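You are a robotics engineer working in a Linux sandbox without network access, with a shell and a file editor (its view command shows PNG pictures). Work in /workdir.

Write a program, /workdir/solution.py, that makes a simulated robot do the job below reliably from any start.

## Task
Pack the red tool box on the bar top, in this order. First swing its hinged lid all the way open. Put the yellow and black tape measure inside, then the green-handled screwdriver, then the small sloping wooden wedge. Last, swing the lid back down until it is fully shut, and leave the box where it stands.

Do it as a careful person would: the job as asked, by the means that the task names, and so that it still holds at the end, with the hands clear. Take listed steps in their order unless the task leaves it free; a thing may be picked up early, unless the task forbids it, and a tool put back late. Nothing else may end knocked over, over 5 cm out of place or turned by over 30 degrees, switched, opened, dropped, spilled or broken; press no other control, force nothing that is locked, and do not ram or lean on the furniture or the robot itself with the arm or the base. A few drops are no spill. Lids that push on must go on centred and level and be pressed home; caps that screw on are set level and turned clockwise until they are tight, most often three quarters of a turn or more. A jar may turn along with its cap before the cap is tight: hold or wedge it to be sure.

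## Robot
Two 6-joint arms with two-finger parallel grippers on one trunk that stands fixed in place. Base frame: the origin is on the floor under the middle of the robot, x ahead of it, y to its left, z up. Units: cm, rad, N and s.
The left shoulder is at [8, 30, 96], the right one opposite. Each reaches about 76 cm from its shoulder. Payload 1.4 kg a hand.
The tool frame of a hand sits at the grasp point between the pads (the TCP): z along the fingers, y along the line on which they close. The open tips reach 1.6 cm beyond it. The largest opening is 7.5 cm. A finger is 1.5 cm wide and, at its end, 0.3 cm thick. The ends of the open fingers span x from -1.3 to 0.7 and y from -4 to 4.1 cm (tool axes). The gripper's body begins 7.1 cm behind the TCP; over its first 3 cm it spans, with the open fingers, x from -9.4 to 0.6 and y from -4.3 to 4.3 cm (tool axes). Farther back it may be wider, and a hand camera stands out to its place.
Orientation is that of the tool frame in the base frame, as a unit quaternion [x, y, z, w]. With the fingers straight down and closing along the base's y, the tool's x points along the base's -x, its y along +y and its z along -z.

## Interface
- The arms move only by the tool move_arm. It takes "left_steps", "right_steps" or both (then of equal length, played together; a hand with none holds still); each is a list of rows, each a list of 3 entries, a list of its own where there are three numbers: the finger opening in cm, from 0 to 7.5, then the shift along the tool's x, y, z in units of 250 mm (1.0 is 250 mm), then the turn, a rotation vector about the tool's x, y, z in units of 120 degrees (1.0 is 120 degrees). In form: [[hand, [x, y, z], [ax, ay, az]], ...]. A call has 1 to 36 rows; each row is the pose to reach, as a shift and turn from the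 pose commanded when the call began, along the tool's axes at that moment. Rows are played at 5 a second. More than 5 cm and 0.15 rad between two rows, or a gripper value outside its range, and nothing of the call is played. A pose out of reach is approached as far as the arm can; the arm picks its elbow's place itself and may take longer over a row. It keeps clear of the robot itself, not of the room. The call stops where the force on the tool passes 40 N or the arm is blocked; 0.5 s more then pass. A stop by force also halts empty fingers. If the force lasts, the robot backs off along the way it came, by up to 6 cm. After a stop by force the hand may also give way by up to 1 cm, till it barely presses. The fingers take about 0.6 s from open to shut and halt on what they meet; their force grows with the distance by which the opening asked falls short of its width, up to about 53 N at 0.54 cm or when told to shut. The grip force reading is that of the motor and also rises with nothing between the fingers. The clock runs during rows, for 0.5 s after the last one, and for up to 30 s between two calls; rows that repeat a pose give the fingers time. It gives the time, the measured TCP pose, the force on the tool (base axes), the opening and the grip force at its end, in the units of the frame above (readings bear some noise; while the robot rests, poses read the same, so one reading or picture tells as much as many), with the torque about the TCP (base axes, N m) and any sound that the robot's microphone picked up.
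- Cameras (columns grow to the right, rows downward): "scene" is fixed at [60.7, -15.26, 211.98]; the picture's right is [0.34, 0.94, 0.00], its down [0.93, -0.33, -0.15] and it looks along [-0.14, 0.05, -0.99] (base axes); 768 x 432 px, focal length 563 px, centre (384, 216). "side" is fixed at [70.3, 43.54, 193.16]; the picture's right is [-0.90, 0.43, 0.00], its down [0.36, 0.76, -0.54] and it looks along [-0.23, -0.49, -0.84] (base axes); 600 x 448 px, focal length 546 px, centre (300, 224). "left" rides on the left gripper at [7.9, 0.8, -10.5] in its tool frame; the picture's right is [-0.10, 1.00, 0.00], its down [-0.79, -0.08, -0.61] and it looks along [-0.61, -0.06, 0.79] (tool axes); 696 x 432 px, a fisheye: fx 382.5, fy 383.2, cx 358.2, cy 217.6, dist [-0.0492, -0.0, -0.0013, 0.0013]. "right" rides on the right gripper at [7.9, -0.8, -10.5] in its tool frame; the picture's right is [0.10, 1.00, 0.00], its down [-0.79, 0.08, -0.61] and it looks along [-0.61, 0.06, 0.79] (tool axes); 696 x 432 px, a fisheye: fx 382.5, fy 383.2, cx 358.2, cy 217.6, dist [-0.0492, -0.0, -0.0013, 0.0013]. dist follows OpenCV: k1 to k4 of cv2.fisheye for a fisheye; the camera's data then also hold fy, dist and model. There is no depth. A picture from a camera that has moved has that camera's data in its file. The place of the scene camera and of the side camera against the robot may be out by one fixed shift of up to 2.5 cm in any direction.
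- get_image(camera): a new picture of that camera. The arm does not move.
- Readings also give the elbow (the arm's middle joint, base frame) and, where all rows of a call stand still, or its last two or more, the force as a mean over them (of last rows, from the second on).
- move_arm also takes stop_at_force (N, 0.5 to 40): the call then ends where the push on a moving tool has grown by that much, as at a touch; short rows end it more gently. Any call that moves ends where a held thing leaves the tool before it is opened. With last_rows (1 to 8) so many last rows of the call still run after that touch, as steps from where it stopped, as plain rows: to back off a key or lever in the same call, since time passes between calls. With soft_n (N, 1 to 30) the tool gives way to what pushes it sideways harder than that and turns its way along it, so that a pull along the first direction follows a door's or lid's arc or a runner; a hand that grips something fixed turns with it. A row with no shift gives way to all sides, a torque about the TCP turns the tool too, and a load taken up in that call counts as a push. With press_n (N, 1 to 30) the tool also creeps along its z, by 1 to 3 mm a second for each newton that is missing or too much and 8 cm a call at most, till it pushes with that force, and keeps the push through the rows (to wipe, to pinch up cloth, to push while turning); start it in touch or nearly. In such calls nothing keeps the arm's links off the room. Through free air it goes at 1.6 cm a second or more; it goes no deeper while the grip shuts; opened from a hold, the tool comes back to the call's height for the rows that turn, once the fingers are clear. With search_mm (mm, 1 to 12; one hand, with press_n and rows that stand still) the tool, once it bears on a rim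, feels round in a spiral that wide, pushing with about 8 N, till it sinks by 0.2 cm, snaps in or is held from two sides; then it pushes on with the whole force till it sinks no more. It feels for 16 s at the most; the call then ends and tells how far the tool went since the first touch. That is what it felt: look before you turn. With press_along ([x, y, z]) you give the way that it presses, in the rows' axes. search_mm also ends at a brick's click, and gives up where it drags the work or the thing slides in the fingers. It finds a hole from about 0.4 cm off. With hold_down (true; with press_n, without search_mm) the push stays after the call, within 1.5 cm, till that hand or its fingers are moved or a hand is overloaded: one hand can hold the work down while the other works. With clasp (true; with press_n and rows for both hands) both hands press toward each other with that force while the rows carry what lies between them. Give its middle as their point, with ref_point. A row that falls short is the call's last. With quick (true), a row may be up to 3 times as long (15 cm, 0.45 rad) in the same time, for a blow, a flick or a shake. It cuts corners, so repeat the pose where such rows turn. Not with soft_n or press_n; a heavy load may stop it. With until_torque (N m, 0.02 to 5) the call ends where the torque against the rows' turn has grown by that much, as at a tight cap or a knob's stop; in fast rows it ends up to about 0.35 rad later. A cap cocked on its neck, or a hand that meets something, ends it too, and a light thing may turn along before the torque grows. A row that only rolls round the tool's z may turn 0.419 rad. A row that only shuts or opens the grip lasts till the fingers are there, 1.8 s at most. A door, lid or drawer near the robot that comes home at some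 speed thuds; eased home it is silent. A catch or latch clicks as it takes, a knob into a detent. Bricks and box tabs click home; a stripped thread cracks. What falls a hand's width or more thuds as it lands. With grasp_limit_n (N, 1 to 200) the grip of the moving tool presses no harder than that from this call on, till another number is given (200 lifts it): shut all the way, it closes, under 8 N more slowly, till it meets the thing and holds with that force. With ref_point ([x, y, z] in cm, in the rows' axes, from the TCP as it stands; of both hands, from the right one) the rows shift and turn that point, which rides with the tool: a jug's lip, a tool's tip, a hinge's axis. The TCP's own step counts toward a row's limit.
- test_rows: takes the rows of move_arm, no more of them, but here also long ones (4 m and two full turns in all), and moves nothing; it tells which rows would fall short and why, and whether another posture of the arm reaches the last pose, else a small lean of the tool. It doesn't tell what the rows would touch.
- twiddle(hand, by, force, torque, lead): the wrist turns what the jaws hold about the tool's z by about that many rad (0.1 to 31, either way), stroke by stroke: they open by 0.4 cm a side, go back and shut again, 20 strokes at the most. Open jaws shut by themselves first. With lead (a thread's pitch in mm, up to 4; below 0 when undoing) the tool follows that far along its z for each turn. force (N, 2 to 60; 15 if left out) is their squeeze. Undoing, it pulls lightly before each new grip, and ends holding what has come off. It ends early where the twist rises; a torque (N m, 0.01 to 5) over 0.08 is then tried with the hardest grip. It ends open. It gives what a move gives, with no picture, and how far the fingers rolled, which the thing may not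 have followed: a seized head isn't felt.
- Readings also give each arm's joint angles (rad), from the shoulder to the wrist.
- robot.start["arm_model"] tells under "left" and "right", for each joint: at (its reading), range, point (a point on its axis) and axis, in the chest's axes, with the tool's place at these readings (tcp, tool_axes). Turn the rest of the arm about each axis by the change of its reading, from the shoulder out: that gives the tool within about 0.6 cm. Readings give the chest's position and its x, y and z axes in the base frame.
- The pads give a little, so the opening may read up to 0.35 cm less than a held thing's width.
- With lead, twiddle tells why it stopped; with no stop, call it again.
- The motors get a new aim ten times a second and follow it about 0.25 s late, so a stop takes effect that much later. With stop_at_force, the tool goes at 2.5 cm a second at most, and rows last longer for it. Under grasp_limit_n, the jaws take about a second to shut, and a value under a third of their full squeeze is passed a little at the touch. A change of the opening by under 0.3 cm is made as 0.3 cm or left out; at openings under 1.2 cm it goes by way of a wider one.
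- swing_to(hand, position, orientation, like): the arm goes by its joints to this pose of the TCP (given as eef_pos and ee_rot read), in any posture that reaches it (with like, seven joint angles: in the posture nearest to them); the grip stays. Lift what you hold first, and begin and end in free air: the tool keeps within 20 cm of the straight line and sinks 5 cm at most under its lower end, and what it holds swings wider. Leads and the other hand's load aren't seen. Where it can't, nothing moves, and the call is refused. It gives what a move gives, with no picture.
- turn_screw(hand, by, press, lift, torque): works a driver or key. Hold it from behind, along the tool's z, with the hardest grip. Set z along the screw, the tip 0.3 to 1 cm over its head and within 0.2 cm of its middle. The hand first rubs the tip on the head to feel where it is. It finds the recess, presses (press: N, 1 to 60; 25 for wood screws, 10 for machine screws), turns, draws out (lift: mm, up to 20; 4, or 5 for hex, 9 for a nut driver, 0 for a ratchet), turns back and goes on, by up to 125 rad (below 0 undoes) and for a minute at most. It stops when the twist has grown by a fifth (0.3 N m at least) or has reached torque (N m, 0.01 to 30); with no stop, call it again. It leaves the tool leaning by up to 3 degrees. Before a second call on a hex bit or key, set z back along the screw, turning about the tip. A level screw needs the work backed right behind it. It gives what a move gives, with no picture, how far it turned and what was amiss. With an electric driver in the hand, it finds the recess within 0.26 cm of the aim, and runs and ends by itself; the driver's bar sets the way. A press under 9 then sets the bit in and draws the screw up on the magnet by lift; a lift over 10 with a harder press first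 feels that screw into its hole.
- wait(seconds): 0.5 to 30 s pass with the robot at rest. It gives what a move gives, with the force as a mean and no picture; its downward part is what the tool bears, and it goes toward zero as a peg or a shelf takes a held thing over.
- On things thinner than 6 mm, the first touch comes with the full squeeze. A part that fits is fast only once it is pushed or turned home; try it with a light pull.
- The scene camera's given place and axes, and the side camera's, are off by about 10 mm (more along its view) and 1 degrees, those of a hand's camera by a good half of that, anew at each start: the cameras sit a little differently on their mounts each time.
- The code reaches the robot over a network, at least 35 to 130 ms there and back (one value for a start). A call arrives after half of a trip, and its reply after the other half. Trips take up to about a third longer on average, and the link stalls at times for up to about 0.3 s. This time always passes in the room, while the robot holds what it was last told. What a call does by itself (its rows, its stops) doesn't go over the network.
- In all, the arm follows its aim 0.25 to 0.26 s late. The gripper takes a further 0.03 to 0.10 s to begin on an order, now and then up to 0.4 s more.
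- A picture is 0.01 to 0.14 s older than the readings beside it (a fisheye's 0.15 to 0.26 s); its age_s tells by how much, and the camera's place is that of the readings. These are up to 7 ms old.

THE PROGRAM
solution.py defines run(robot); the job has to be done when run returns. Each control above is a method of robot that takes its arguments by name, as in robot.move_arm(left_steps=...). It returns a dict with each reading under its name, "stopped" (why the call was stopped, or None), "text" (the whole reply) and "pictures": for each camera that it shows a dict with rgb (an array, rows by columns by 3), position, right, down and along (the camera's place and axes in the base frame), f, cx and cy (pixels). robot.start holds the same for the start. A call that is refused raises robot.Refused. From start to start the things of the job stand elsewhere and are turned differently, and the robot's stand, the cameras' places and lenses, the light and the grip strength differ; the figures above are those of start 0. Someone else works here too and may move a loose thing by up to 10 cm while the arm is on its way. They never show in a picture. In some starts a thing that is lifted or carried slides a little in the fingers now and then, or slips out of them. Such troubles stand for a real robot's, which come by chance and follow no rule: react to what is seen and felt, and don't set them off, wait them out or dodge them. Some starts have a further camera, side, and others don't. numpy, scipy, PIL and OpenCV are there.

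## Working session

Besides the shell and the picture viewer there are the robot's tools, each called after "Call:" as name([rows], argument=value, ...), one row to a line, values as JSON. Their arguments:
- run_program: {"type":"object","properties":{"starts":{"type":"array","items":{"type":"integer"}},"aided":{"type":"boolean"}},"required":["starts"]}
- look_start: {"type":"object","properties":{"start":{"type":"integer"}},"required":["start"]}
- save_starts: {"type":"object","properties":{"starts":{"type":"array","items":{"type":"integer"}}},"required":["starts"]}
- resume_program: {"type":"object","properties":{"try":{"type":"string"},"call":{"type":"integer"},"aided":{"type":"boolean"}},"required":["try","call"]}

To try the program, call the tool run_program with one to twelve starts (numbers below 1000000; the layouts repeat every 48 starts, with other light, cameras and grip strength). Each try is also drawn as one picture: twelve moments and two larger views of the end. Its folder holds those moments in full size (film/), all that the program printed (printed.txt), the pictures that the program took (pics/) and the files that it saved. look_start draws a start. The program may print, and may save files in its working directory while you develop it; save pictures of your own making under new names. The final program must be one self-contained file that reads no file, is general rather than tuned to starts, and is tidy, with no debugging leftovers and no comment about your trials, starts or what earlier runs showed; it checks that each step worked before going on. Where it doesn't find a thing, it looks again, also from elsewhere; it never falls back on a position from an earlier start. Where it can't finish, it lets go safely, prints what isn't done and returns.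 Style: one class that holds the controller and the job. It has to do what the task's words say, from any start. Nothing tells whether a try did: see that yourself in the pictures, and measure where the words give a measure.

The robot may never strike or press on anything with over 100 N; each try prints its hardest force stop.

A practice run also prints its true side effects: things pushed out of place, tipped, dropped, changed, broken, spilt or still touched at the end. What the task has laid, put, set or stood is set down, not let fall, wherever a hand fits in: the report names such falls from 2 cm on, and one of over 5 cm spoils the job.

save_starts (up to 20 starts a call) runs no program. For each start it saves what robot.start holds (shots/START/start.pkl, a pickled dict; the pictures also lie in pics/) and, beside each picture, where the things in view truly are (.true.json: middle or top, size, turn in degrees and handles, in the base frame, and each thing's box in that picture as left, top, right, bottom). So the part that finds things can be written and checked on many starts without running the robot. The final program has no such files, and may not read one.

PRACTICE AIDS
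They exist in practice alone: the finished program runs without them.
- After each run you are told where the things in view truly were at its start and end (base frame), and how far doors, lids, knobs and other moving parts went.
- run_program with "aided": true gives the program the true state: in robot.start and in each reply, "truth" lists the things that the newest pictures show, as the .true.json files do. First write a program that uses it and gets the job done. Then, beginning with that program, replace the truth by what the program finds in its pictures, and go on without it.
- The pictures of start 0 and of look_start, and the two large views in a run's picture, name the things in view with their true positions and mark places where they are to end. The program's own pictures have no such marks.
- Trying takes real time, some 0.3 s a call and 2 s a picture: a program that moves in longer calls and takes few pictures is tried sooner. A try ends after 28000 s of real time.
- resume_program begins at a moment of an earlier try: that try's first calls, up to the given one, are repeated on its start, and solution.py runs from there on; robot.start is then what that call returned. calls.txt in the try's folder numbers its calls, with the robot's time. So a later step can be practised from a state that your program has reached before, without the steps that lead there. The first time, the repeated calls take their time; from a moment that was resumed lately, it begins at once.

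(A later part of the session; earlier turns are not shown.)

Call:
run_program(starts=[501756,503569,505382,507195,509008,510821,512634,514447,516260,518073,519886,521699])

```text
start 501756: the program ran to its end; ended at 437 s after 176 calls; force stops 0; side effects: none; picture: runs/040_start501756/film.png
truly, at the start (base frame, cm): tool box lid middle [57.9, -7.8, 106.2], turned to -0.0 degrees (shut 0.0, open 105.0); tape measure middle [45.1, 28.2, 91.7], turned 73.0 degrees; tool box middle [58.0, -7.9, 95.6], turned -150.0 degrees; cross head screwdriver middle [57.5, -49.4, 90.8], turned -60.0 degrees; pine wedge middle [43.4, 8.4, 92.0], turned 30.0 degrees; cooler door lock middle [35.1, -27.0, 85.1], turned to 0.0 degrees (shut 90.0, open 0.0); tape measure lock middle [45.3, 33.0, 91.7], slid to 0.0 (shut 0.0, open 1.3); tape hook middle [49.7, 31.3, 91.7], slid to -0.0 (shut 0.0, open 60.0); mixer bottle middle [53.0, -22.0, 70.4], turned -50.0 degrees; dishwasher start button middle [35.0, 63.0, 81.9], slid to -0.0 (shut 0.0, open 0.2); drink can middle [57.9, -30.3, 65.4], turned -90.0 degrees; cooler can door middle [37.2, -26.4, 49.4], turned to 0.0 degrees (shut 0.0, open 100.0)
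truly, at the end (base frame, cm): tool box lid middle [58.0, -7.9, 106.2], turned to -0.0 degrees (shut 0.0, open 105.0); tape measure middle [62.2, -6.1, 92.1], turned 4.0 degrees; tool box middle [58.1, -8.0, 95.6], turned -150.0 degrees; cross head screwdriver middle [63.4, -11.1, 92.9], turned 28.0 degrees; pine wedge middle [53.0, -9.4, 92.4], turned 63.0 degrees; cooler door lock middle [35.1, -27.0, 85.1], turned to 0.0 degrees (shut 90.0, open 0.0)
truly, parts that move: tool box lid turns from 0 (shut) to 105 (open) degrees: -0 at the start, -0 to 105 on the way, -0 at the end; cooler door lock turns from 90 (shut) to 0 (open) degrees: 0 at the start, 0 to 0 on the way, 0 at the end; tape measure lock slides from 0 (shut) to 13 (open) mm: 0 at the start, 0 to 0 on the way, 0 at the end; tape hook slides from 0 (shut) to 600 (open) mm: -0 at the start, -0 to -0 on the way, -0 at the end; dishwasher start button slides from 0 (shut) to 2 (open) mm: -0 at the start, -0 to -0 on the way, -0 at the end; cooler can door turns from 0 (shut) to 100 (open) degrees: 0 at the start, 0 to 0 on the way, 0 at the end; cooler top wine rack slides from 0 (shut) to 300 (open) mm: 0 at the start, 0 to 0 on the way, 0 at the end; cooler fourth wine rack slides from 0 (shut) to 300 (open) mm: 0 at the start, 0 to 0 on the way, 0 at the end
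Done: the box is packed and shut.

start 503569: the program ran to its end; ended at 488 s after 195 calls; force stops 0; side effects: none; picture: runs/040_start503569/film.png
truly, at the start (base frame, cm): tool box lid middle [62.9, 1.9, 106.2], turned to -0.0 degrees (shut 0.0, open 105.0); tape measure middle [58.8, 28.7, 91.7], turned -101.0 degrees; tool box middle [63.0, 1.8, 95.6], turned -150.0 degrees; cross head screwdriver middle [55.5, -27.8, 90.8], turned -24.0 degrees; pine wedge middle [48.4, 18.0, 92.0], turned 30.0 degrees; cooler door lock middle [40.1, -22.0, 85.1], turned to 0.0 degrees (shut 90.0, open 0.0); tape hook middle [54.5, 25.1, 91.7], slid to -0.0 (shut 0.0, open 60.0); tape measure lock middle [59.1, 23.9, 91.7], slid to 0.0 (shut 0.0, open 1.3); mixer bottle middle [58.0, -17.0, 70.4], turned -50.0 degrees; dishwasher start button middle [40.0, 68.0, 81.9], slid to -0.0 (shut 0.0, open 0.2); drink can middle [62.9, -25.3, 65.4], turned -90.0 degrees; cooler can door middle [42.2, -21.4, 49.4], turned to 0.0 degrees (shut 0.0, open 100.0)
truly, at the end (base frame, cm): tool box lid middle [63.0, 1.9, 106.2], turned to -0.0 degrees (shut 0.0, open 105.0); tape measure middle [68.1, 3.9, 92.1], turned -174.0 degrees; tool box middle [63.0, 1.8, 95.6], turned -150.0 degrees; cross head screwdriver middle [72.3, -0.3, 91.2], turned 17.0 degrees; pine wedge middle [56.5, -2.3, 92.4], turned 42.0 degrees; cooler door lock middle [40.1, -22.0, 85.1], turned to 0.0 degrees (shut 90.0, open 0.0)
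truly, parts that move: tool box lid turns from 0 (shut) to 105 (open) degrees: -0 at the start, -0 to 105 on the way, -0 at the end; cooler door lock turns from 90 (shut) to 0 (open) degrees: 0 at the start, 0 to 0 on the way, 0 at the end; tape hook slides from 0 (shut) to 600 (open) mm: -0 at the start, -0 to -0 on the way, -0 at the end; tape measure lock slides from 0 (shut) to 13 (open) mm: 0 at the start, 0 to 0 on the way, 0 at the end; dishwasher start button slides from 0 (shut) to 2 (open) mm: -0 at the start, -0 to -0 on the way, -0 at the end; cooler can door turns from 0 (shut) to 100 (open) degrees: 0 at the start, 0 to 0 on the way, 0 at the end; cooler top wine rack slides from 0 (shut) to 300 (open) mm: 0 at the start, 0 to 0 on the way, 0 at the end; cooler fourth wine rack slides from 0 (shut) to 300 (open) mm: 0 at the start, 0 to 0 on the way, 0 at the end
Done: the box is packed and shut.

start 505382: the program ran to its end; ended at 579 s after 247 calls; force stops 0; side effects: cross head screwdriver was let fall 2 cm into its place; picture: runs/040_start505382/film.png
truly, at the start (base frame, cm): tool box lid middle [67.9, -11.5, 106.2], turned to -0.0 degrees (shut 0.0, open 105.0); tape measure middle [54.5, 22.7, 91.7], turned -151.0 degrees; tool box middle [68.0, -11.6, 95.6], turned -150.0 degrees; cross head screwdriver middle [57.9, -41.3, 90.8], turned -34.0 degrees; pine wedge middle [53.4, 4.6, 92.0], turned 30.0 degrees; tape hook middle [49.0, 23.7, 91.7], slid to -0.0 (shut 0.0, open 60.0); tape measure lock middle [51.0, 19.5, 91.7], slid to 0.0 (shut 0.0, open 1.3); dishwasher start button middle [45.0, 53.0, 81.9], slid to -0.0 (shut 0.0, open 0.2); cancel button middle [45.0, 62.5, 81.5], slid to -0.0 (shut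 0.0, open 0.2); mixer bottle middle [63.0, -32.0, 70.4], turned -50.0 degrees; rinse program button middle [45.0, 67.4, 81.5], slid to -0.0 (shut 0.0, open 0.2); rapid program button middle [45.0, 69.8, 81.5], slid to -0.0 (shut 0.0, open 0.2); glass program button middle [45.0, 72.2, 81.5], slid to -0.0 (shut 0.0, open 0.2); cooler can door middle [47.2, -36.4, 49.4], turned to 0.0 degrees (shut 0.0, open 100.0)
truly, at the end (base frame, cm): tool box lid middle [68.3, -11.8, 106.2], turned to -0.0 degrees (shut 0.0, open 105.0); tape measure middle [69.3, -15.6, 92.1], turned 179.0 degrees; tool box middle [68.3, -11.9, 95.6], turned -151.0 degrees; cross head screwdriver middle [73.0, -4.3, 91.2], turned 28.0 degrees; pine wedge middle [60.6, -18.7, 92.4], turned -58.0 degrees; cooler door lock middle [45.1, -37.0, 85.1], turned to 0.0 degrees (shut 90.0, open 0.0); dishwasher start button middle [45.0, 53.0, 81.9], slid to -0.0 (shut 0.0, open 0.2); cancel button middle [45.0, 62.5, 81.5], slid to -0.0 (shut 0.0, open 0.2); tape measure lock middle [64.6, -16.7, 92.1], slid to 0.0 (shut 0.0, open 1.3)
truly, parts that move: tool box lid turns from 0 (shut) to 105 (open) degrees: -0 at the start, -0 to 105 on the way, -0 at the end; tape hook slides from 0 (shut) to 600 (open) mm: -0 at the start, -0 to -0 on the way, -0 at the end; tape measure lock slides from 0 (shut) to 13 (open) mm: 0 at the start, 0 to 0 on the way, 0 at the end; dishwasher start button slides from 0 (shut) to 2 (open) mm: -0 at the start, -0 to -0 on the way, -0 at the end; cancel button slides from 0 (shut) to 2 (open) mm: -0 at the start, -0 to -0 on the way, -0 at the end; rinse program button slides from 0 (shut) to 2 (open) mm: -0 at the start, -0 to -0 on the way, -0 at the end; rapid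 program button slides from 0 (shut) to 2 (open) mm: -0 at the start, -0 to -0 on the way, -0 at the end; glass program button slides from 0 (shut) to 2 (open) mm: -0 at the start, -0 to -0 on the way, -0 at the end
Done: the box is packed and shut.

start 507195: the program ran to its end; ended at 585 s after 227 calls; force stops 0; side effects: none; picture: runs/040_start507195/film.png
truly, at the start (base frame, cm): tool box lid middle [62.9, -3.8, 106.2], turned to -0.0 degrees (shut 0.0, open 105.0); tape measure middle [66.6, 30.2, 91.7], turned -105.0 degrees; tool box middle [63.0, -3.9, 95.6], turned -150.0 degrees; cross head screwdriver middle [60.0, -34.3, 90.8], turned 44.0 degrees; pine wedge middle [48.4, 12.3, 92.0], turned 30.0 degrees; cooler door lock middle [40.1, -27.0, 85.1], turned to 0.0 degrees (shut 90.0, open 0.0); tape hook middle [62.1, 26.9, 91.7], slid to -0.0 (shut 0.0, open 60.0); mixer bottle middle [58.0, -22.0, 70.4], turned -50.0 degrees; dishwasher start button middle [40.0, 63.0, 81.9], slid to -0.0 (shut 0.0, open 0.2); tape measure lock middle [66.6, 25.4, 91.7], slid to 0.0 (shut 0.0, open 1.3); drink can middle [62.9, -30.3, 65.4], turned -90.0 degrees; cooler can door middle [42.2, -26.4, 49.4], turned to 0.0 degrees (shut 0.0, open 100.0); beer bottle middle [61.1, 12.2, 64.9], turned -90.0 degrees; cancel button middle [40.0, 72.5, 81.5], slid to -0.0 (shut 0.0, open 0.2)
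truly, at the end (base frame, cm): tool box lid middle [62.9, -3.9, 106.2], turned to -0.0 degrees (shut 0.0, open 105.0); tape measure middle [63.3, -3.1, 92.1], turned -145.0 degrees; tool box middle [62.9, -3.9, 95.6], turned -150.0 degrees; cross head screwdriver middle [60.5, -10.8, 91.2], turned 35.0 degrees; pine wedge middle [53.3, -7.1, 92.4], turned 115.0 degrees; cooler door lock middle [40.1, -27.0, 85.1], turned to 0.0 degrees (shut 90.0, open 0.0); tape measure lock middle [60.2, -6.7, 92.1], slid to 0.0 (shut 0.0, open 1.3)
truly, parts that move: tool box lid turns from 0 (shut) to 105 (open) degrees: -0 at the start, -0 to 105 on the way, -0 at the end; cooler door lock turns from 90 (shut) to 0 (open) degrees: 0 at the start, 0 to 0 on the way, 0 at the end; tape hook slides from 0 (shut) to 600 (open) mm: -0 at the start, -0 to -0 on the way, -0 at the end; dishwasher start button slides from 0 (shut) to 2 (open) mm: -0 at the start, -0 to -0 on the way, -0 at the end; tape measure lock slides from 0 (shut) to 13 (open) mm: 0 at the start, 0 to 0 on the way, 0 at the end; cooler can door turns from 0 (shut) to 100 (open) degrees: 0 at the start, 0 to 0 on the way, 0 at the end; cancel button slides from 0 (shut) to 2 (open) mm: -0 at the start, -0 to -0 on the way, -0 at the end; cooler top wine rack slides from 0 (shut) to 300 (open) mm: 0 at the start, 0 to 0 on the way, 0 at the end
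Done: the box is packed and shut.

start 509008: the program ran to its end; ended at 438 s after 180 calls; force stops 0; side effects: none; picture: runs/040_start509008/film.png
truly, at the start (base frame, cm): tool box lid middle [57.9, 7.4, 106.2], turned to -0.0 degrees (shut 0.0, open 105.0); tape measure middle [47.4, 40.8, 91.7], turned -162.0 degrees; tool box middle [58.0, 7.3, 95.6], turned -150.0 degrees; cross head screwdriver middle [48.1, -25.5, 90.8], turned -130.0 degrees; pine wedge middle [43.4, 23.6, 92.0], turned 30.0 degrees; cooler door lock middle [35.1, -27.0, 85.1], turned to 0.0 degrees (shut 90.0, open 0.0); tape measure lock middle [43.4, 38.2, 91.7], slid to 0.0 (shut 0.0, open 1.3); tape hook middle [42.2, 42.7, 91.7], slid to -0.0 (shut 0.0, open 60.0); mixer bottle middle [53.0, -22.0, 70.4], turned -50.0 degrees; dishwasher start button middle [35.0, 63.0, 81.9], slid to -0.0 (shut 0.0, open 0.2); cooler can door middle [37.2, -26.4, 49.4], turned to 0.0 degrees (shut 0.0, open 100.0); cancel button middle [35.0, 72.5, 81.5], slid to -0.0 (shut 0.0, open 0.2)
truly, at the end (base frame, cm): tool box lid middle [58.0, 7.3, 106.2], turned to -0.0 degrees (shut 0.0, open 105.0); tape measure middle [67.3, 9.2, 92.1], turned 171.0 degrees; tool box middle [58.0, 7.3, 95.6], turned -150.0 degrees; cross head screwdriver middle [53.0, 9.9, 91.2], turned -152.0 degrees; pine wedge middle [56.4, 4.9, 92.4], turned 7.0 degrees; cooler door lock middle [35.1, -27.0, 85.1], turned to 0.0 degrees (shut 90.0, open 0.0); tape hook middle [63.6, 13.3, 92.1], slid to -0.0 (shut 0.0, open 60.0)
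truly, parts that move: tool box lid turns from 0 (shut) to 105 (open) degrees: -0 at the start, -0 to 105 on the way, -0 at the end; cooler door lock turns from 90 (shut) to 0 (open) degrees: 0 at the start, 0 to 0 on the way, 0 at the end; tape measure lock slides from 0 (shut) to 13 (open) mm: 0 at the start, 0 to 0 on the way, 0 at the end; tape hook slides from 0 (shut) to 600 (open) mm: -0 at the start, -0 to -0 on the way, -0 at the end; dishwasher start button slides from 0 (shut) to 2 (open) mm: -0 at the start, -0 to -0 on the way, -0 at the end; cooler can door turns from 0 (shut) to 100 (open) degrees: 0 at the start, 0 to 0 on the way, 0 at the end; cancel button slides from 0 (shut) to 2 (open) mm: -0 at the start, -0 to -0 on the way, -0 at the end; cooler top wine rack slides from 0 (shut) to 300 (open) mm: 0 at the start, 0 to 0 on the way, 0 at the end
Done: the box is packed and shut.

start 510821: the program ran to its end; ended at 425 s after 183 calls; force stops 0; side effects: none; picture: runs/040_start510821/film.png
truly, at the start (base frame, cm): tool box lid middle [62.9, -0.1, 106.2], turned to -0.0 degrees (shut 0.0, open 105.0); tape measure middle [53.3, 43.0, 91.7], turned -18.0 degrees; tool box middle [63.0, -0.2, 95.6], turned -150.0 degrees; cross head screwdriver middle [55.3, -39.8, 90.8], turned -24.0 degrees; pine wedge middle [48.4, 16.1, 92.0], turned 30.0 degrees; cooler door lock middle [40.1, -22.0, 85.1], turned to 0.0 degrees (shut 90.0, open 0.0); tape hook middle [56.4, 38.3, 91.7], slid to -0.0 (shut 0.0, open 60.0); tape measure lock middle [58.1, 42.7, 91.7], slid to 0.0 (shut 0.0, open 1.3); mixer bottle middle [58.0, -17.0, 70.4], turned -50.0 degrees; drink can middle [62.9, -25.3, 65.4], turned -90.0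 degrees; dishwasher start button middle [40.0, 68.0, 81.9], slid to -0.0 (shut 0.0, open 0.2); cooler can door middle [42.2, -21.4, 49.4], turned to 0.0 degrees (shut 0.0, open 100.0)
truly, at the end (base frame, cm): tool box lid middle [62.9, -0.1, 106.2], turned to -0.0 degrees (shut 0.0, open 105.0); tape measure middle [67.5, -1.0, 92.1], turned -9.0 degrees; tool box middle [63.0, -0.2, 95.6], turned -150.0 degrees; cross head screwdriver middle [66.6, 6.3, 91.2], turned 20.0 degrees; pine wedge middle [57.2, -6.2, 92.4], turned 37.0 degrees; cooler door lock middle [40.1, -22.0, 85.1], turned to 0.0 degrees (shut 90.0, open 0.0)
truly, parts that move: tool box lid turns from 0 (shut) to 105 (open) degrees: -0 at the start, -0 to 105 on the way, -0 at the end; cooler door lock turns from 90 (shut) to 0 (open) degrees: 0 at the start, 0 to 0 on the way, 0 at the end; tape hook slides from 0 (shut) to 600 (open) mm: -0 at the start, -0 to -0 on the way, -0 at the end; tape measure lock slides from 0 (shut) to 13 (open) mm: 0 at the start, 0 to 0.1 on the way, 0 at the end; dishwasher start button slides from 0 (shut) to 2 (open) mm: -0 at the start, -0 to -0 on the way, -0 at the end; cooler can door turns from 0 (shut) to 100 (open) degrees: 0 at the start, 0 to 0 on the way, 0 at the end; cooler fourth wine rack slides from 0 (shut) to 300 (open) mm: 0 at the start, 0 to 0 on the way, 0 at the end; cancel button slides from 0 (shut) to 2 (open) mm: -0 at the start, -0 to -0 on the way, -0 at the end
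Done: the box is packed and shut.

start 512634: the program ran to its end; ended at 500 s after 201 calls; force stops 0; side effects: pine wedge was let fall 2 cm into its place; picture: runs/040_start512634/film.png
truly, at the start (base frame, cm): tool box lid middle [62.9, 19.6, 106.2], turned to -0.0 degrees (shut 0.0, open 105.0); tape measure middle [59.8, 59.6, 91.7], turned -69.0 degrees; tool box middle [63.0, 19.5, 95.6], turned -150.0 degrees; cross head screwdriver middle [47.0, -13.8, 90.8], turned 61.0 degrees; pine wedge middle [48.4, 35.8, 92.0], turned 30.0 degrees; cooler door lock middle [40.1, -27.0, 85.1], turned to 0.0 degrees (shut 90.0, open 0.0); mixer bottle middle [58.0, -22.0, 70.4], turned -50.0 degrees; dishwasher start button middle [40.0, 63.0, 81.9], slid to -0.0 (shut 0.0, open 0.2); tape hook middle [58.1, 54.3, 91.7], slid to -0.0 (shut 0.0, open 60.0); drink can middle [62.9, -30.3, 65.4], turned -90.0 degrees; cooler can door middle [42.2, -26.4, 49.4], turned to 0.0 degrees (shut 0.0, open 100.0); tape measure lock middle [62.6, 55.7, 91.7], slid to 0.0 (shut 0.0, open 1.3); cancel button middle [40.0, 72.5, 81.5], slid to -0.0 (shut 0.0, open 0.2); beer bottle middle [61.1, 12.2, 64.9], turned -90.0 degrees
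truly, at the end (base frame, cm): tool box lid middle [62.9, 19.6, 106.2], turned to -0.0 degrees (shut 0.0, open 105.0); tape measure middle [68.9, 22.8, 92.1], turned 13.0 degrees; tool box middle [63.0, 19.5, 95.6], turned -150.0 degrees; cross head screwdriver middle [62.3, 13.9, 91.2], turned -159.0 degrees; pine wedge middle [57.8, 20.6, 92.4], turned 13.0 degrees; cooler door lock middle [40.1, -27.0, 85.1], turned to 0.0 degrees (shut 90.0, open 0.0)
truly, parts that move: tool box lid turns from 0 (shut) to 105 (open) degrees: -0 at the start, -0 to 105 on the way, -0 at the end; cooler door lock turns from 90 (shut) to 0 (open) degrees: 0 at the start, 0 to 0 on the way, 0 at the end; dishwasher start button slides from 0 (shut) to 2 (open) mm: -0 at the start, -0 to -0 on the way, -0 at the end; tape hook slides from 0 (shut) to 600 (open) mm: -0 at the start, -0 to -0 on the way, -0 at the end; cooler can door turns from 0 (shut) to 100 (open) degrees: 0 at the start, 0 to 0 on the way, 0 at the end; tape measure lock slides from 0 (shut) to 13 (open) mm: 0 at the start, 0 to 0 on the way, 0 at the end; cancel button slides from 0 (shut) to 2 (open) mm: -0 at the start, -0 to -0 on the way, -0 at the end; cooler top wine rack slides from 0 (shut) to 300 (open) mm: 0 at the start, 0 to 0 on the way, 0 at the end
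Done: the box is packed and shut.

start 514447: the program ran to its end; ended at 470 s after 183 calls; force stops 0; side effects: none; picture: runs/040_start514447/film.png
truly, at the start (base frame, cm): tool box lid middle [52.9, -4.3, 106.2], turned to -0.0 degrees (shut 0.0, open 105.0); tape measure middle [57.5, 25.5, 91.7], turned 26.0 degrees; tool box middle [53.0, -4.4, 95.6], turned -150.0 degrees; cross head screwdriver middle [47.8, -40.9, 90.8], turned 47.0 degrees; pine wedge middle [38.4, 11.9, 92.0], turned 30.0 degrees; cooler door lock middle [30.1, -52.0, 85.1], turned to 0.0 degrees (shut 90.0, open 0.0); dishwasher start button middle [30.0, 38.0, 81.9], slid to -0.0 (shut 0.0, open 0.2); cancel button middle [30.0, 47.5, 81.5], slid to -0.0 (shut 0.0, open 0.2); rinse program button middle [30.0, 52.5, 81.5], slid to -0.0 (shut 0.0, open 0.2); tape measure lock middle [61.1, 28.6, 91.7], slid to 0.0 (shut 0.0, open 1.3); rapid program button middle [30.0, 54.8, 81.5], slid to -0.0 (shut 0.0, open 0.2); glass program button middle [30.0, 57.2, 81.5], slid to -0.0 (shut 0.0, open 0.2); tape hook middle [62.9, 24.2, 91.7], slid to -0.0 (shut 0.0, open 60.0); pine lath middle [58.8, 47.5, 89.7], turned -97.0 degrees; eco program button middle [30.0, 59.5, 81.5], slid to -0.0 (shut 0.0, open 0.2); normal program button middle [30.0, 61.8, 81.5], slid to -0.0 (shut 0.0, open 0.2)
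truly, at the end (base frame, cm): tool box lid middle [53.1, -4.5, 106.2], turned to -0.0 degrees (shut 0.0, open 105.0); tape measure middle [63.1, 0.6, 92.1], turned 5.0 degrees; tool box middle [53.2, -4.6, 95.6], turned -150.0 degrees; cross head screwdriver middle [60.3, -6.7, 91.2], turned 20.0 degrees; pine wedge middle [49.6, -4.3, 92.4], turned 32.0 degrees; cooler door lock middle [30.1, -52.0, 85.1], turned to 0.0 degrees (shut 90.0, open 0.0); pine lath middle [58.8, 47.5, 89.7], turned -97.0 degrees; half driven screw middle [71.2, 27.6, 104.1], slid to 0.96 (shut 0.0, open 1.6)
truly, parts that move: tool box lid turns from 0 (shut) to 105 (open) degrees: -0 at the start, -0 to 105 on the way, -0 at the end; cooler door lock turns from 90 (shut) to 0 (open) degrees: 0 at the start, 0 to 0 on the way, 0 at the end; dishwasher start button slides from 0 (shut) to 2 (open) mm: -0 at the start, -0 to -0 on the way, -0 at the end; cancel button slides from 0 (shut) to 2 (open) mm: -0 at the start, -0 to -0 on the way, -0 at the end; rinse program button slides from 0 (shut) to 2 (open) mm: -0 at the start, -0 to -0 on the way, -0 at the end; tape measure lock slides from 0 (shut) to 13 (open) mm: 0 at the start, 0 to 0 on the way, 0 at the end; rapid program button slides from 0 (shut) to 2 (open) mm: -0 at the start, -0 to -0 on the way, -0 at the end; glass program button slides from 0 (shut) to 2 (open) mm: -0 at the start, -0 to -0 on the way, -0 at the end
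Done: the box is packed and shut.

start 516260: the program ran to its end; ended at 537 s after 226 calls; force stops 0; side effects: none; picture: runs/040_start516260/film.png
truly, at the start (base frame, cm): tool box lid middle [57.9, -8.0, 106.2], turned to -0.0 degrees (shut 0.0, open 105.0); tape measure middle [40.0, 30.4, 91.7], turned 46.0 degrees; tool box middle [58.0, -8.1, 95.6], turned -150.0 degrees; cross head screwdriver middle [54.1, -38.6, 90.8], turned 3.0 degrees; pine wedge middle [43.4, 8.2, 92.0], turned 30.0 degrees; cooler door lock middle [35.1, -27.0, 85.1], turned to 0.0 degrees (shut 90.0, open 0.0); tape measure lock middle [42.4, 34.5, 91.7], slid to 0.0 (shut 0.0, open 1.3); dishwasher start button middle [35.0, 63.0, 81.9], slid to -0.0 (shut 0.0, open 0.2); mixer bottle middle [53.0, -22.0, 70.4], turned -50.0 degrees; cancel button middle [35.0, 72.5, 81.5], slid to -0.0 (shut 0.0, open 0.2); drink can middle [57.9, -30.3, 65.4], turned -90.0 degrees; rinse program button middle [35.0, 77.5, 81.5], slid to -0.0 (shut 0.0, open 0.2); cooler can door middle [37.2, -26.4, 49.4], turned to 0.0 degrees (shut 0.0, open 100.0); rapid program button middle [35.0, 79.8, 81.5], slid to -0.0 (shut 0.0, open 0.2); glass program button middle [35.0, 82.2, 81.5], slid to -0.0 (shut 0.0, open 0.2)
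truly, at the end (base frame, cm): tool box lid middle [58.0, -8.1, 106.2], turned to -0.0 degrees (shut 0.0, open 105.0); tape measure middle [64.1, -3.7, 92.1], turned 32.0 degrees; tool box middle [58.1, -8.2, 95.6], turned -150.0 degrees; cross head screwdriver middle [67.0, -10.5, 91.2], turned 20.0 degrees; pine wedge middle [55.4, -9.9, 92.4], turned 53.0 degrees; cooler door lock middle [35.1, -27.0, 85.1], turned to 0.0 degrees (shut 90.0, open 0.0)
truly, parts that move: tool box lid turns from 0 (shut) to 105 (open) degrees: -0 at the start, -0 to 105 on the way, -0 at the end; cooler door lock turns from 90 (shut) to 0 (open) degrees: 0 at the start, 0 to 0 on the way, 0 at the end; tape measure lock slides from 0 (shut) to 13 (open) mm: 0 at the start, 0 to 0 on the way, 0 at the end; dishwasher start button slides from 0 (shut) to 2 (open) mm: -0 at the start, -0 to -0 on the way, -0 at the end; cancel button slides from 0 (shut) to 2 (open) mm: -0 at the start, -0 to -0 on the way, -0 at the end; rinse program button slides from 0 (shut) to 2 (open) mm: -0 at the start, -0 to -0 on the way, -0 at the end; cooler can door turns from 0 (shut) to 100 (open) degrees: 0 at the start, 0 to 0 on the way, 0 at the end; rapid program button slides from 0 (shut) to 2 (open) mm: -0 at the start, -0 to -0 on the way, -0 at the end
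Done: the box is packed and shut.

start 518073: the program ran to its end; ended at 539 s after 212 calls; force stops 0; side effects: none; picture: runs/040_start518073/film.png
truly, at the start (base frame, cm): tool box lid middle [62.9, -6.3, 106.2], turned to -0.0 degrees (shut 0.0, open 105.0); tape measure middle [43.8, 26.2, 91.7], turned 93.0 degrees; tool box middle [63.0, -6.4, 95.6], turned -150.0 degrees; cross head screwdriver middle [44.3, -47.9, 90.8], turned -91.0 degrees; pine wedge middle [48.4, 9.9, 92.0], turned 30.0 degrees; tape measure lock middle [42.4, 30.8, 91.7], slid to 0.0 (shut 0.0, open 1.3); dishwasher start button middle [40.0, 38.0, 81.9], slid to -0.0 (shut 0.0, open 0.2); tape hook middle [47.1, 30.7, 91.7], slid to -0.0 (shut 0.0, open 60.0); cooler door lock middle [40.1, -52.0, 85.1], turned to 0.0 degrees (shut 90.0, open 0.0); cancel button middle [40.0, 47.5, 81.5], slid to -0.0 (shut 0.0, open 0.2); rinse program button middle [40.0, 52.5, 81.5], slid to -0.0 (shut 0.0, open 0.2); rapid program button middle [40.0, 54.8, 81.5], slid to -0.0 (shut 0.0, open 0.2); glass program button middle [40.0, 57.2, 81.5], slid to -0.0 (shut 0.0, open 0.2); eco program button middle [40.0, 59.5, 81.5], slid to -0.0 (shut 0.0, open 0.2); normal program button middle [40.0, 61.8, 81.5], slid to -0.0 (shut 0.0, open 0.2); heavy program button middle [40.0, 64.2, 81.5], slid to -0.0 (shut 0.0, open 0.2)
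truly, at the end (base frame, cm): tool box lid middle [63.1, -6.5, 106.2], turned to -0.0 degrees (shut 0.0, open 105.0); tape measure middle [63.4, -5.3, 92.1], turned -148.0 degrees; tool box middle [63.1, -6.6, 95.6], turned -150.0 degrees; cross head screwdriver middle [55.0, -10.0, 91.2], turned 75.0 degrees; pine wedge middle [59.3, -13.3, 93.8], turned -18.0 degrees; dishwasher start button middle [40.0, 38.0, 81.9], slid to -0.0 (shut 0.0, open 0.2); cooler door lock middle [40.1, -52.0, 85.1], turned to 0.0 degrees (shut 90.0, open 0.0); cancel button middle [40.0, 47.5, 81.5], slid to -0.0 (shut 0.0, open 0.2)
truly, parts that move: tool box lid turns from 0 (shut) to 105 (open) degrees: -0 at the start, -0 to 105 on the way, -0 at the end; tape measure lock slides from 0 (shut) to 13 (open) mm: 0 at the start, 0 to 0 on the way, 0 at the end; dishwasher start button slides from 0 (shut) to 2 (open) mm: -0 at the start, -0 to -0 on the way, -0 at the end; tape hook slides from 0 (shut) to 600 (open) mm: -0 at the start, -0 to -0 on the way, -0 at the end; cooler door lock turns from 90 (shut) to 0 (open) degrees: 0 at the start, 0 to 0 on the way, 0 at the end; cancel button slides from 0 (shut) to 2 (open) mm: -0 at the start, -0 to -0 on the way, -0 at the end; rinse program button slides from 0 (shut) to 2 (open) mm: -0 at the start, -0 to -0 on the way, -0 at the end; rapid program button slides from 0 (shut) to 2 (open) mm: -0 at the start, -0 to -0 on the way, -0 at the end
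Done: the box is packed and shut.

start 519886: the program ran to its end; ended at 607 s after 242 calls; force stops 0; side effects: none; picture: runs/040_start519886/film.png
truly, at the start (base frame, cm): tool box lid middle [67.9, -9.7, 106.2], turned to -0.0 degrees (shut 0.0, open 105.0); tape measure middle [56.5, 28.5, 91.7], turned 101.0 degrees; tool box middle [68.0, -9.8, 95.6], turned -150.0 degrees; cross head screwdriver middle [56.3, -39.4, 90.8], turned -175.0 degrees; pine wedge middle [53.4, 6.5, 92.0], turned 30.0 degrees; dishwasher start button middle [45.0, 43.0, 81.9], slid to -0.0 (shut 0.0, open 0.2); cooler door lock middle [45.1, -47.0, 85.1], turned to 0.0 degrees (shut 90.0, open 0.0); tape hook middle [59.1, 33.4, 91.7], slid to -0.0 (shut 0.0, open 60.0); cancel button middle [45.0, 52.5, 81.5], slid to -0.0 (shut 0.0, open 0.2); rinse program button middle [45.0, 57.4, 81.5], slid to -0.0 (shut 0.0, open 0.2); rapid program button middle [45.0, 59.8, 81.5], slid to -0.0 (shut 0.0, open 0.2); glass program button middle [45.0, 62.2, 81.5], slid to -0.0 (shut 0.0, open 0.2); eco program button middle [45.0, 64.5, 81.5], slid to -0.0 (shut 0.0, open 0.2); normal program button middle [45.0, 66.9, 81.5], slid to -0.0 (shut 0.0, open 0.2); cooler top wine rack middle [74.4, -17.2, 71.0], slid to 0.0 (shut 0.0, open 30.0); pine lath middle [73.8, 52.5, 89.7], turned -97.0 degrees
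truly, at the end (base frame, cm): tool box lid middle [68.1, -9.8, 106.2], turned to -0.0 degrees (shut 0.0, open 105.0); tape measure middle [68.8, -13.8, 92.1], turned -179.0 degrees; tool box middle [68.1, -9.9, 95.6], turned -150.0 degrees; cross head screwdriver middle [61.3, -8.6, 91.2], turned -146.0 degrees; pine wedge middle [60.5, -17.1, 92.4], turned -55.0 degrees; cooler door lock middle [45.1, -47.0, 85.1], turned to 0.0 degrees (shut 90.0, open 0.0); dishwasher start button middle [45.0, 43.0, 81.9], slid to -0.0 (shut 0.0, open 0.2); cancel button middle [45.0, 52.5, 81.5], slid to -0.0 (shut 0.0, open 0.2); rinse program button middle [45.0, 57.4, 81.5], slid to -0.0 (shut 0.0, open 0.2); rapid program button middle [45.0, 59.8, 81.5], slid to -0.0 (shut 0.0, open 0.2); glass program button middle [45.0, 62.2, 81.5], slid to -0.0 (shut 0.0, open 0.2); tape measure lock middle [64.2, -15.0, 92.1], slid to 0.0 (shut 0.0, open 1.3)
truly, parts that move: tool box lid turns from 0 (shut) to 105 (open) degrees: -0 at the start, -0 to 105 on the way, -0 at the end; dishwasher start button slides from 0 (shut) to 2 (open) mm: -0 at the start, -0 to -0 on the way, -0 at the end; cooler door lock turns from 90 (shut) to 0 (open) degrees: 0 at the start, 0 to 0 on the way, 0 at the end; tape hook slides from 0 (shut) to 600 (open) mm: -0 at the start, -0 to -0 on the way, -0 at the end; cancel button slides from 0 (shut) to 2 (open) mm: -0 at the start, -0 to -0 on the way, -0 at the end; rinse program button slides from 0 (shut) to 2 (open) mm: -0 at the start, -0 to -0 on the way, -0 at the end; rapid program button slides from 0 (shut) to 2 (open) mm: -0 at the start, -0 to -0 on the way, -0 at the end; glass program button slides from 0 (shut) to 2 (open) mm: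 -0 at the start, -0 to -0 on the way, -0 at the end
Done: the box is packed and shut.

start 521699: the program ran to its end; ended at 422 s after 181 calls; force stops 0; side effects: none; picture: runs/040_start521699/film.png
truly, at the start (base frame, cm): tool box lid middle [57.9, 7.1, 106.2], turned to -0.0 degrees (shut 0.0, open 105.0); tape measure middle [45.9, 45.7, 91.7], turned 131.0 degrees; tool box middle [58.0, 7.0, 95.6], turned -150.0 degrees; cross head screwdriver middle [49.1, -26.9, 90.8], turned 126.0 degrees; pine wedge middle [43.4, 23.3, 92.0], turned 30.0 degrees; cooler door lock middle [35.1, -32.0, 85.1], turned to 0.0 degrees (shut 90.0, open 0.0); tape measure lock middle [42.0, 48.4, 91.7], slid to 0.0 (shut 0.0, open 1.3); tape hook middle [45.7, 51.2, 91.7], slid to -0.0 (shut 0.0, open 60.0); dishwasher start button middle [35.0, 58.0, 81.9], slid to -0.0 (shut 0.0, open 0.2); mixer bottle middle [53.0, -27.0, 70.4], turned -50.0 degrees; cancel button middle [35.0, 67.5, 81.5], slid to -0.0 (shut 0.0, open 0.2); cooler can door middle [37.2, -31.4, 49.4], turned to 0.0 degrees (shut 0.0, open 100.0); beer bottle middle [56.1, 7.2, 64.9], turned -90.0 degrees
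truly, at the end (base frame, cm): tool box lid middle [58.0, 7.0, 106.2], turned to -0.0 degrees (shut 0.0, open 105.0); tape measure middle [66.1, 11.1, 92.1], turned -171.0 degrees; tool box middle [58.1, 6.9, 95.6], turned -150.0 degrees; cross head screwdriver middle [50.6, 9.5, 91.2], turned -157.0 degrees; pine wedge middle [56.3, 4.8, 92.4], turned 4.0 degrees; cooler door lock middle [35.1, -32.0, 85.1], turned to 0.0 degrees (shut 90.0, open 0.0); tape hook middle [61.3, 13.9, 92.1], slid to -0.0 (shut 0.0, open 60.0)
truly, parts that move: tool box lid turns from 0 (shut) to 105 (open) degrees: -0 at the start, -0 to 105 on the way, -0 at the end; cooler door lock turns from 90 (shut) to 0 (open) degrees: 0 at the start, 0 to 0 on the way, 0 at the end; tape measure lock slides from 0 (shut) to 13 (open) mm: 0 at the start, 0 to 0 on the way, 0 at the end; tape hook slides from 0 (shut) to 600 (open) mm: -0 at the start, -0 to -0 on the way, -0 at the end; dishwasher start button slides from 0 (shut) to 2 (open) mm: -0 at the start, -0 to -0 on the way, -0 at the end; cancel button slides from 0 (shut) to 2 (open) mm: -0 at the start, -0 to -0 on the way, -0 at the end; cooler can door turns from 0 (shut) to 100 (open) degrees: 0 at the start, 0 to 0 on the way, 0 at the end; cooler top wine rack slides from 0 (shut) to 300 (open) mm: 0 at the start, 0 to 0 on the way, 0 at the end
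Done: the box is packed and shut.
```

```bash
cd /workdir && python - <<'E'
import cv2,numpy as np
ims=[cv2.imread(f'runs/040_start{s}/film.png')[200:600] for s in (505382,512634)]
cv2.imwrite('dev/c.jpg',np.vstack(ims))
E
for r in runs/0{37,38,39,40}_start*; do cmp -s $r/solution.py solution.py && echo same; done | uniq -c; cat runs/0{37,38,39,40}_start*/printed.txt | sort | uniq -c; python dev/lint.py | tail -1
```

```text
     48 same
     48 Done: the box is packed and shut.
1738 lines; >120: 0 >130: 0
```

View /workdir/dev/c.jpg

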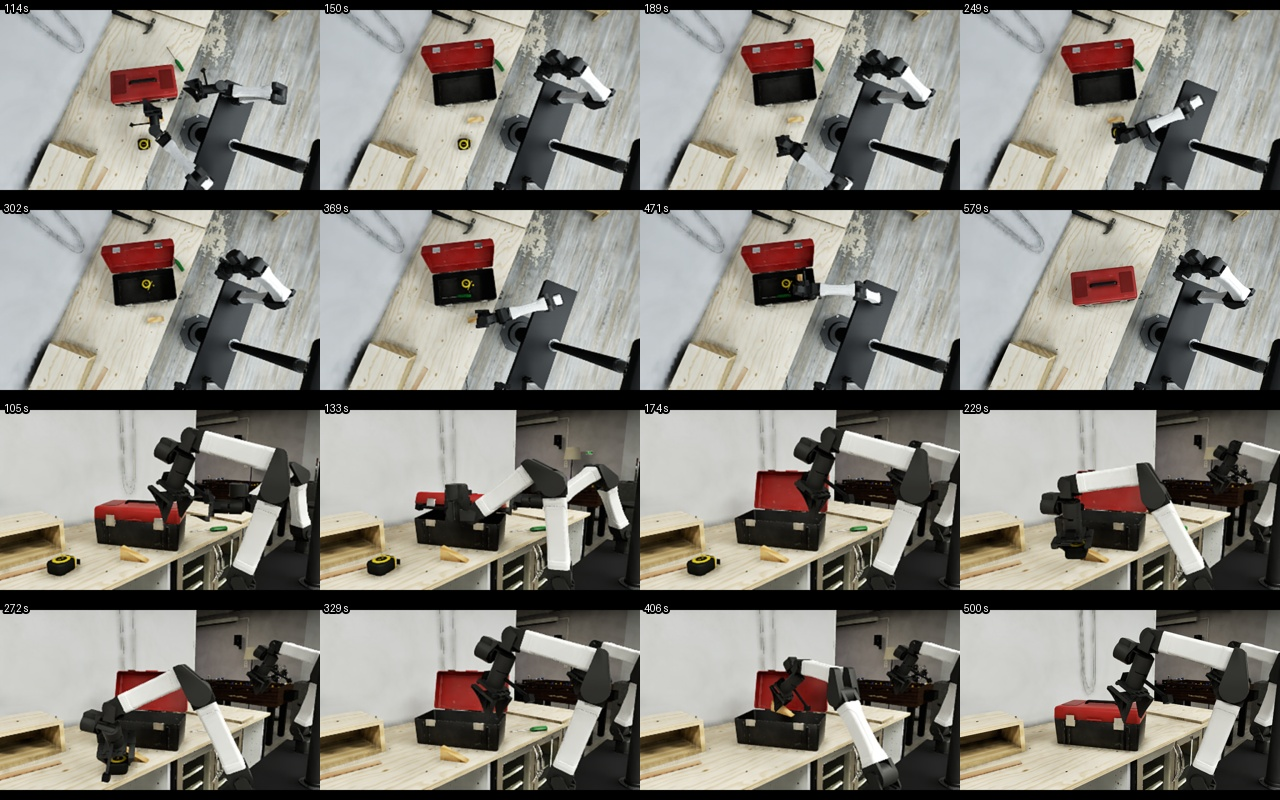

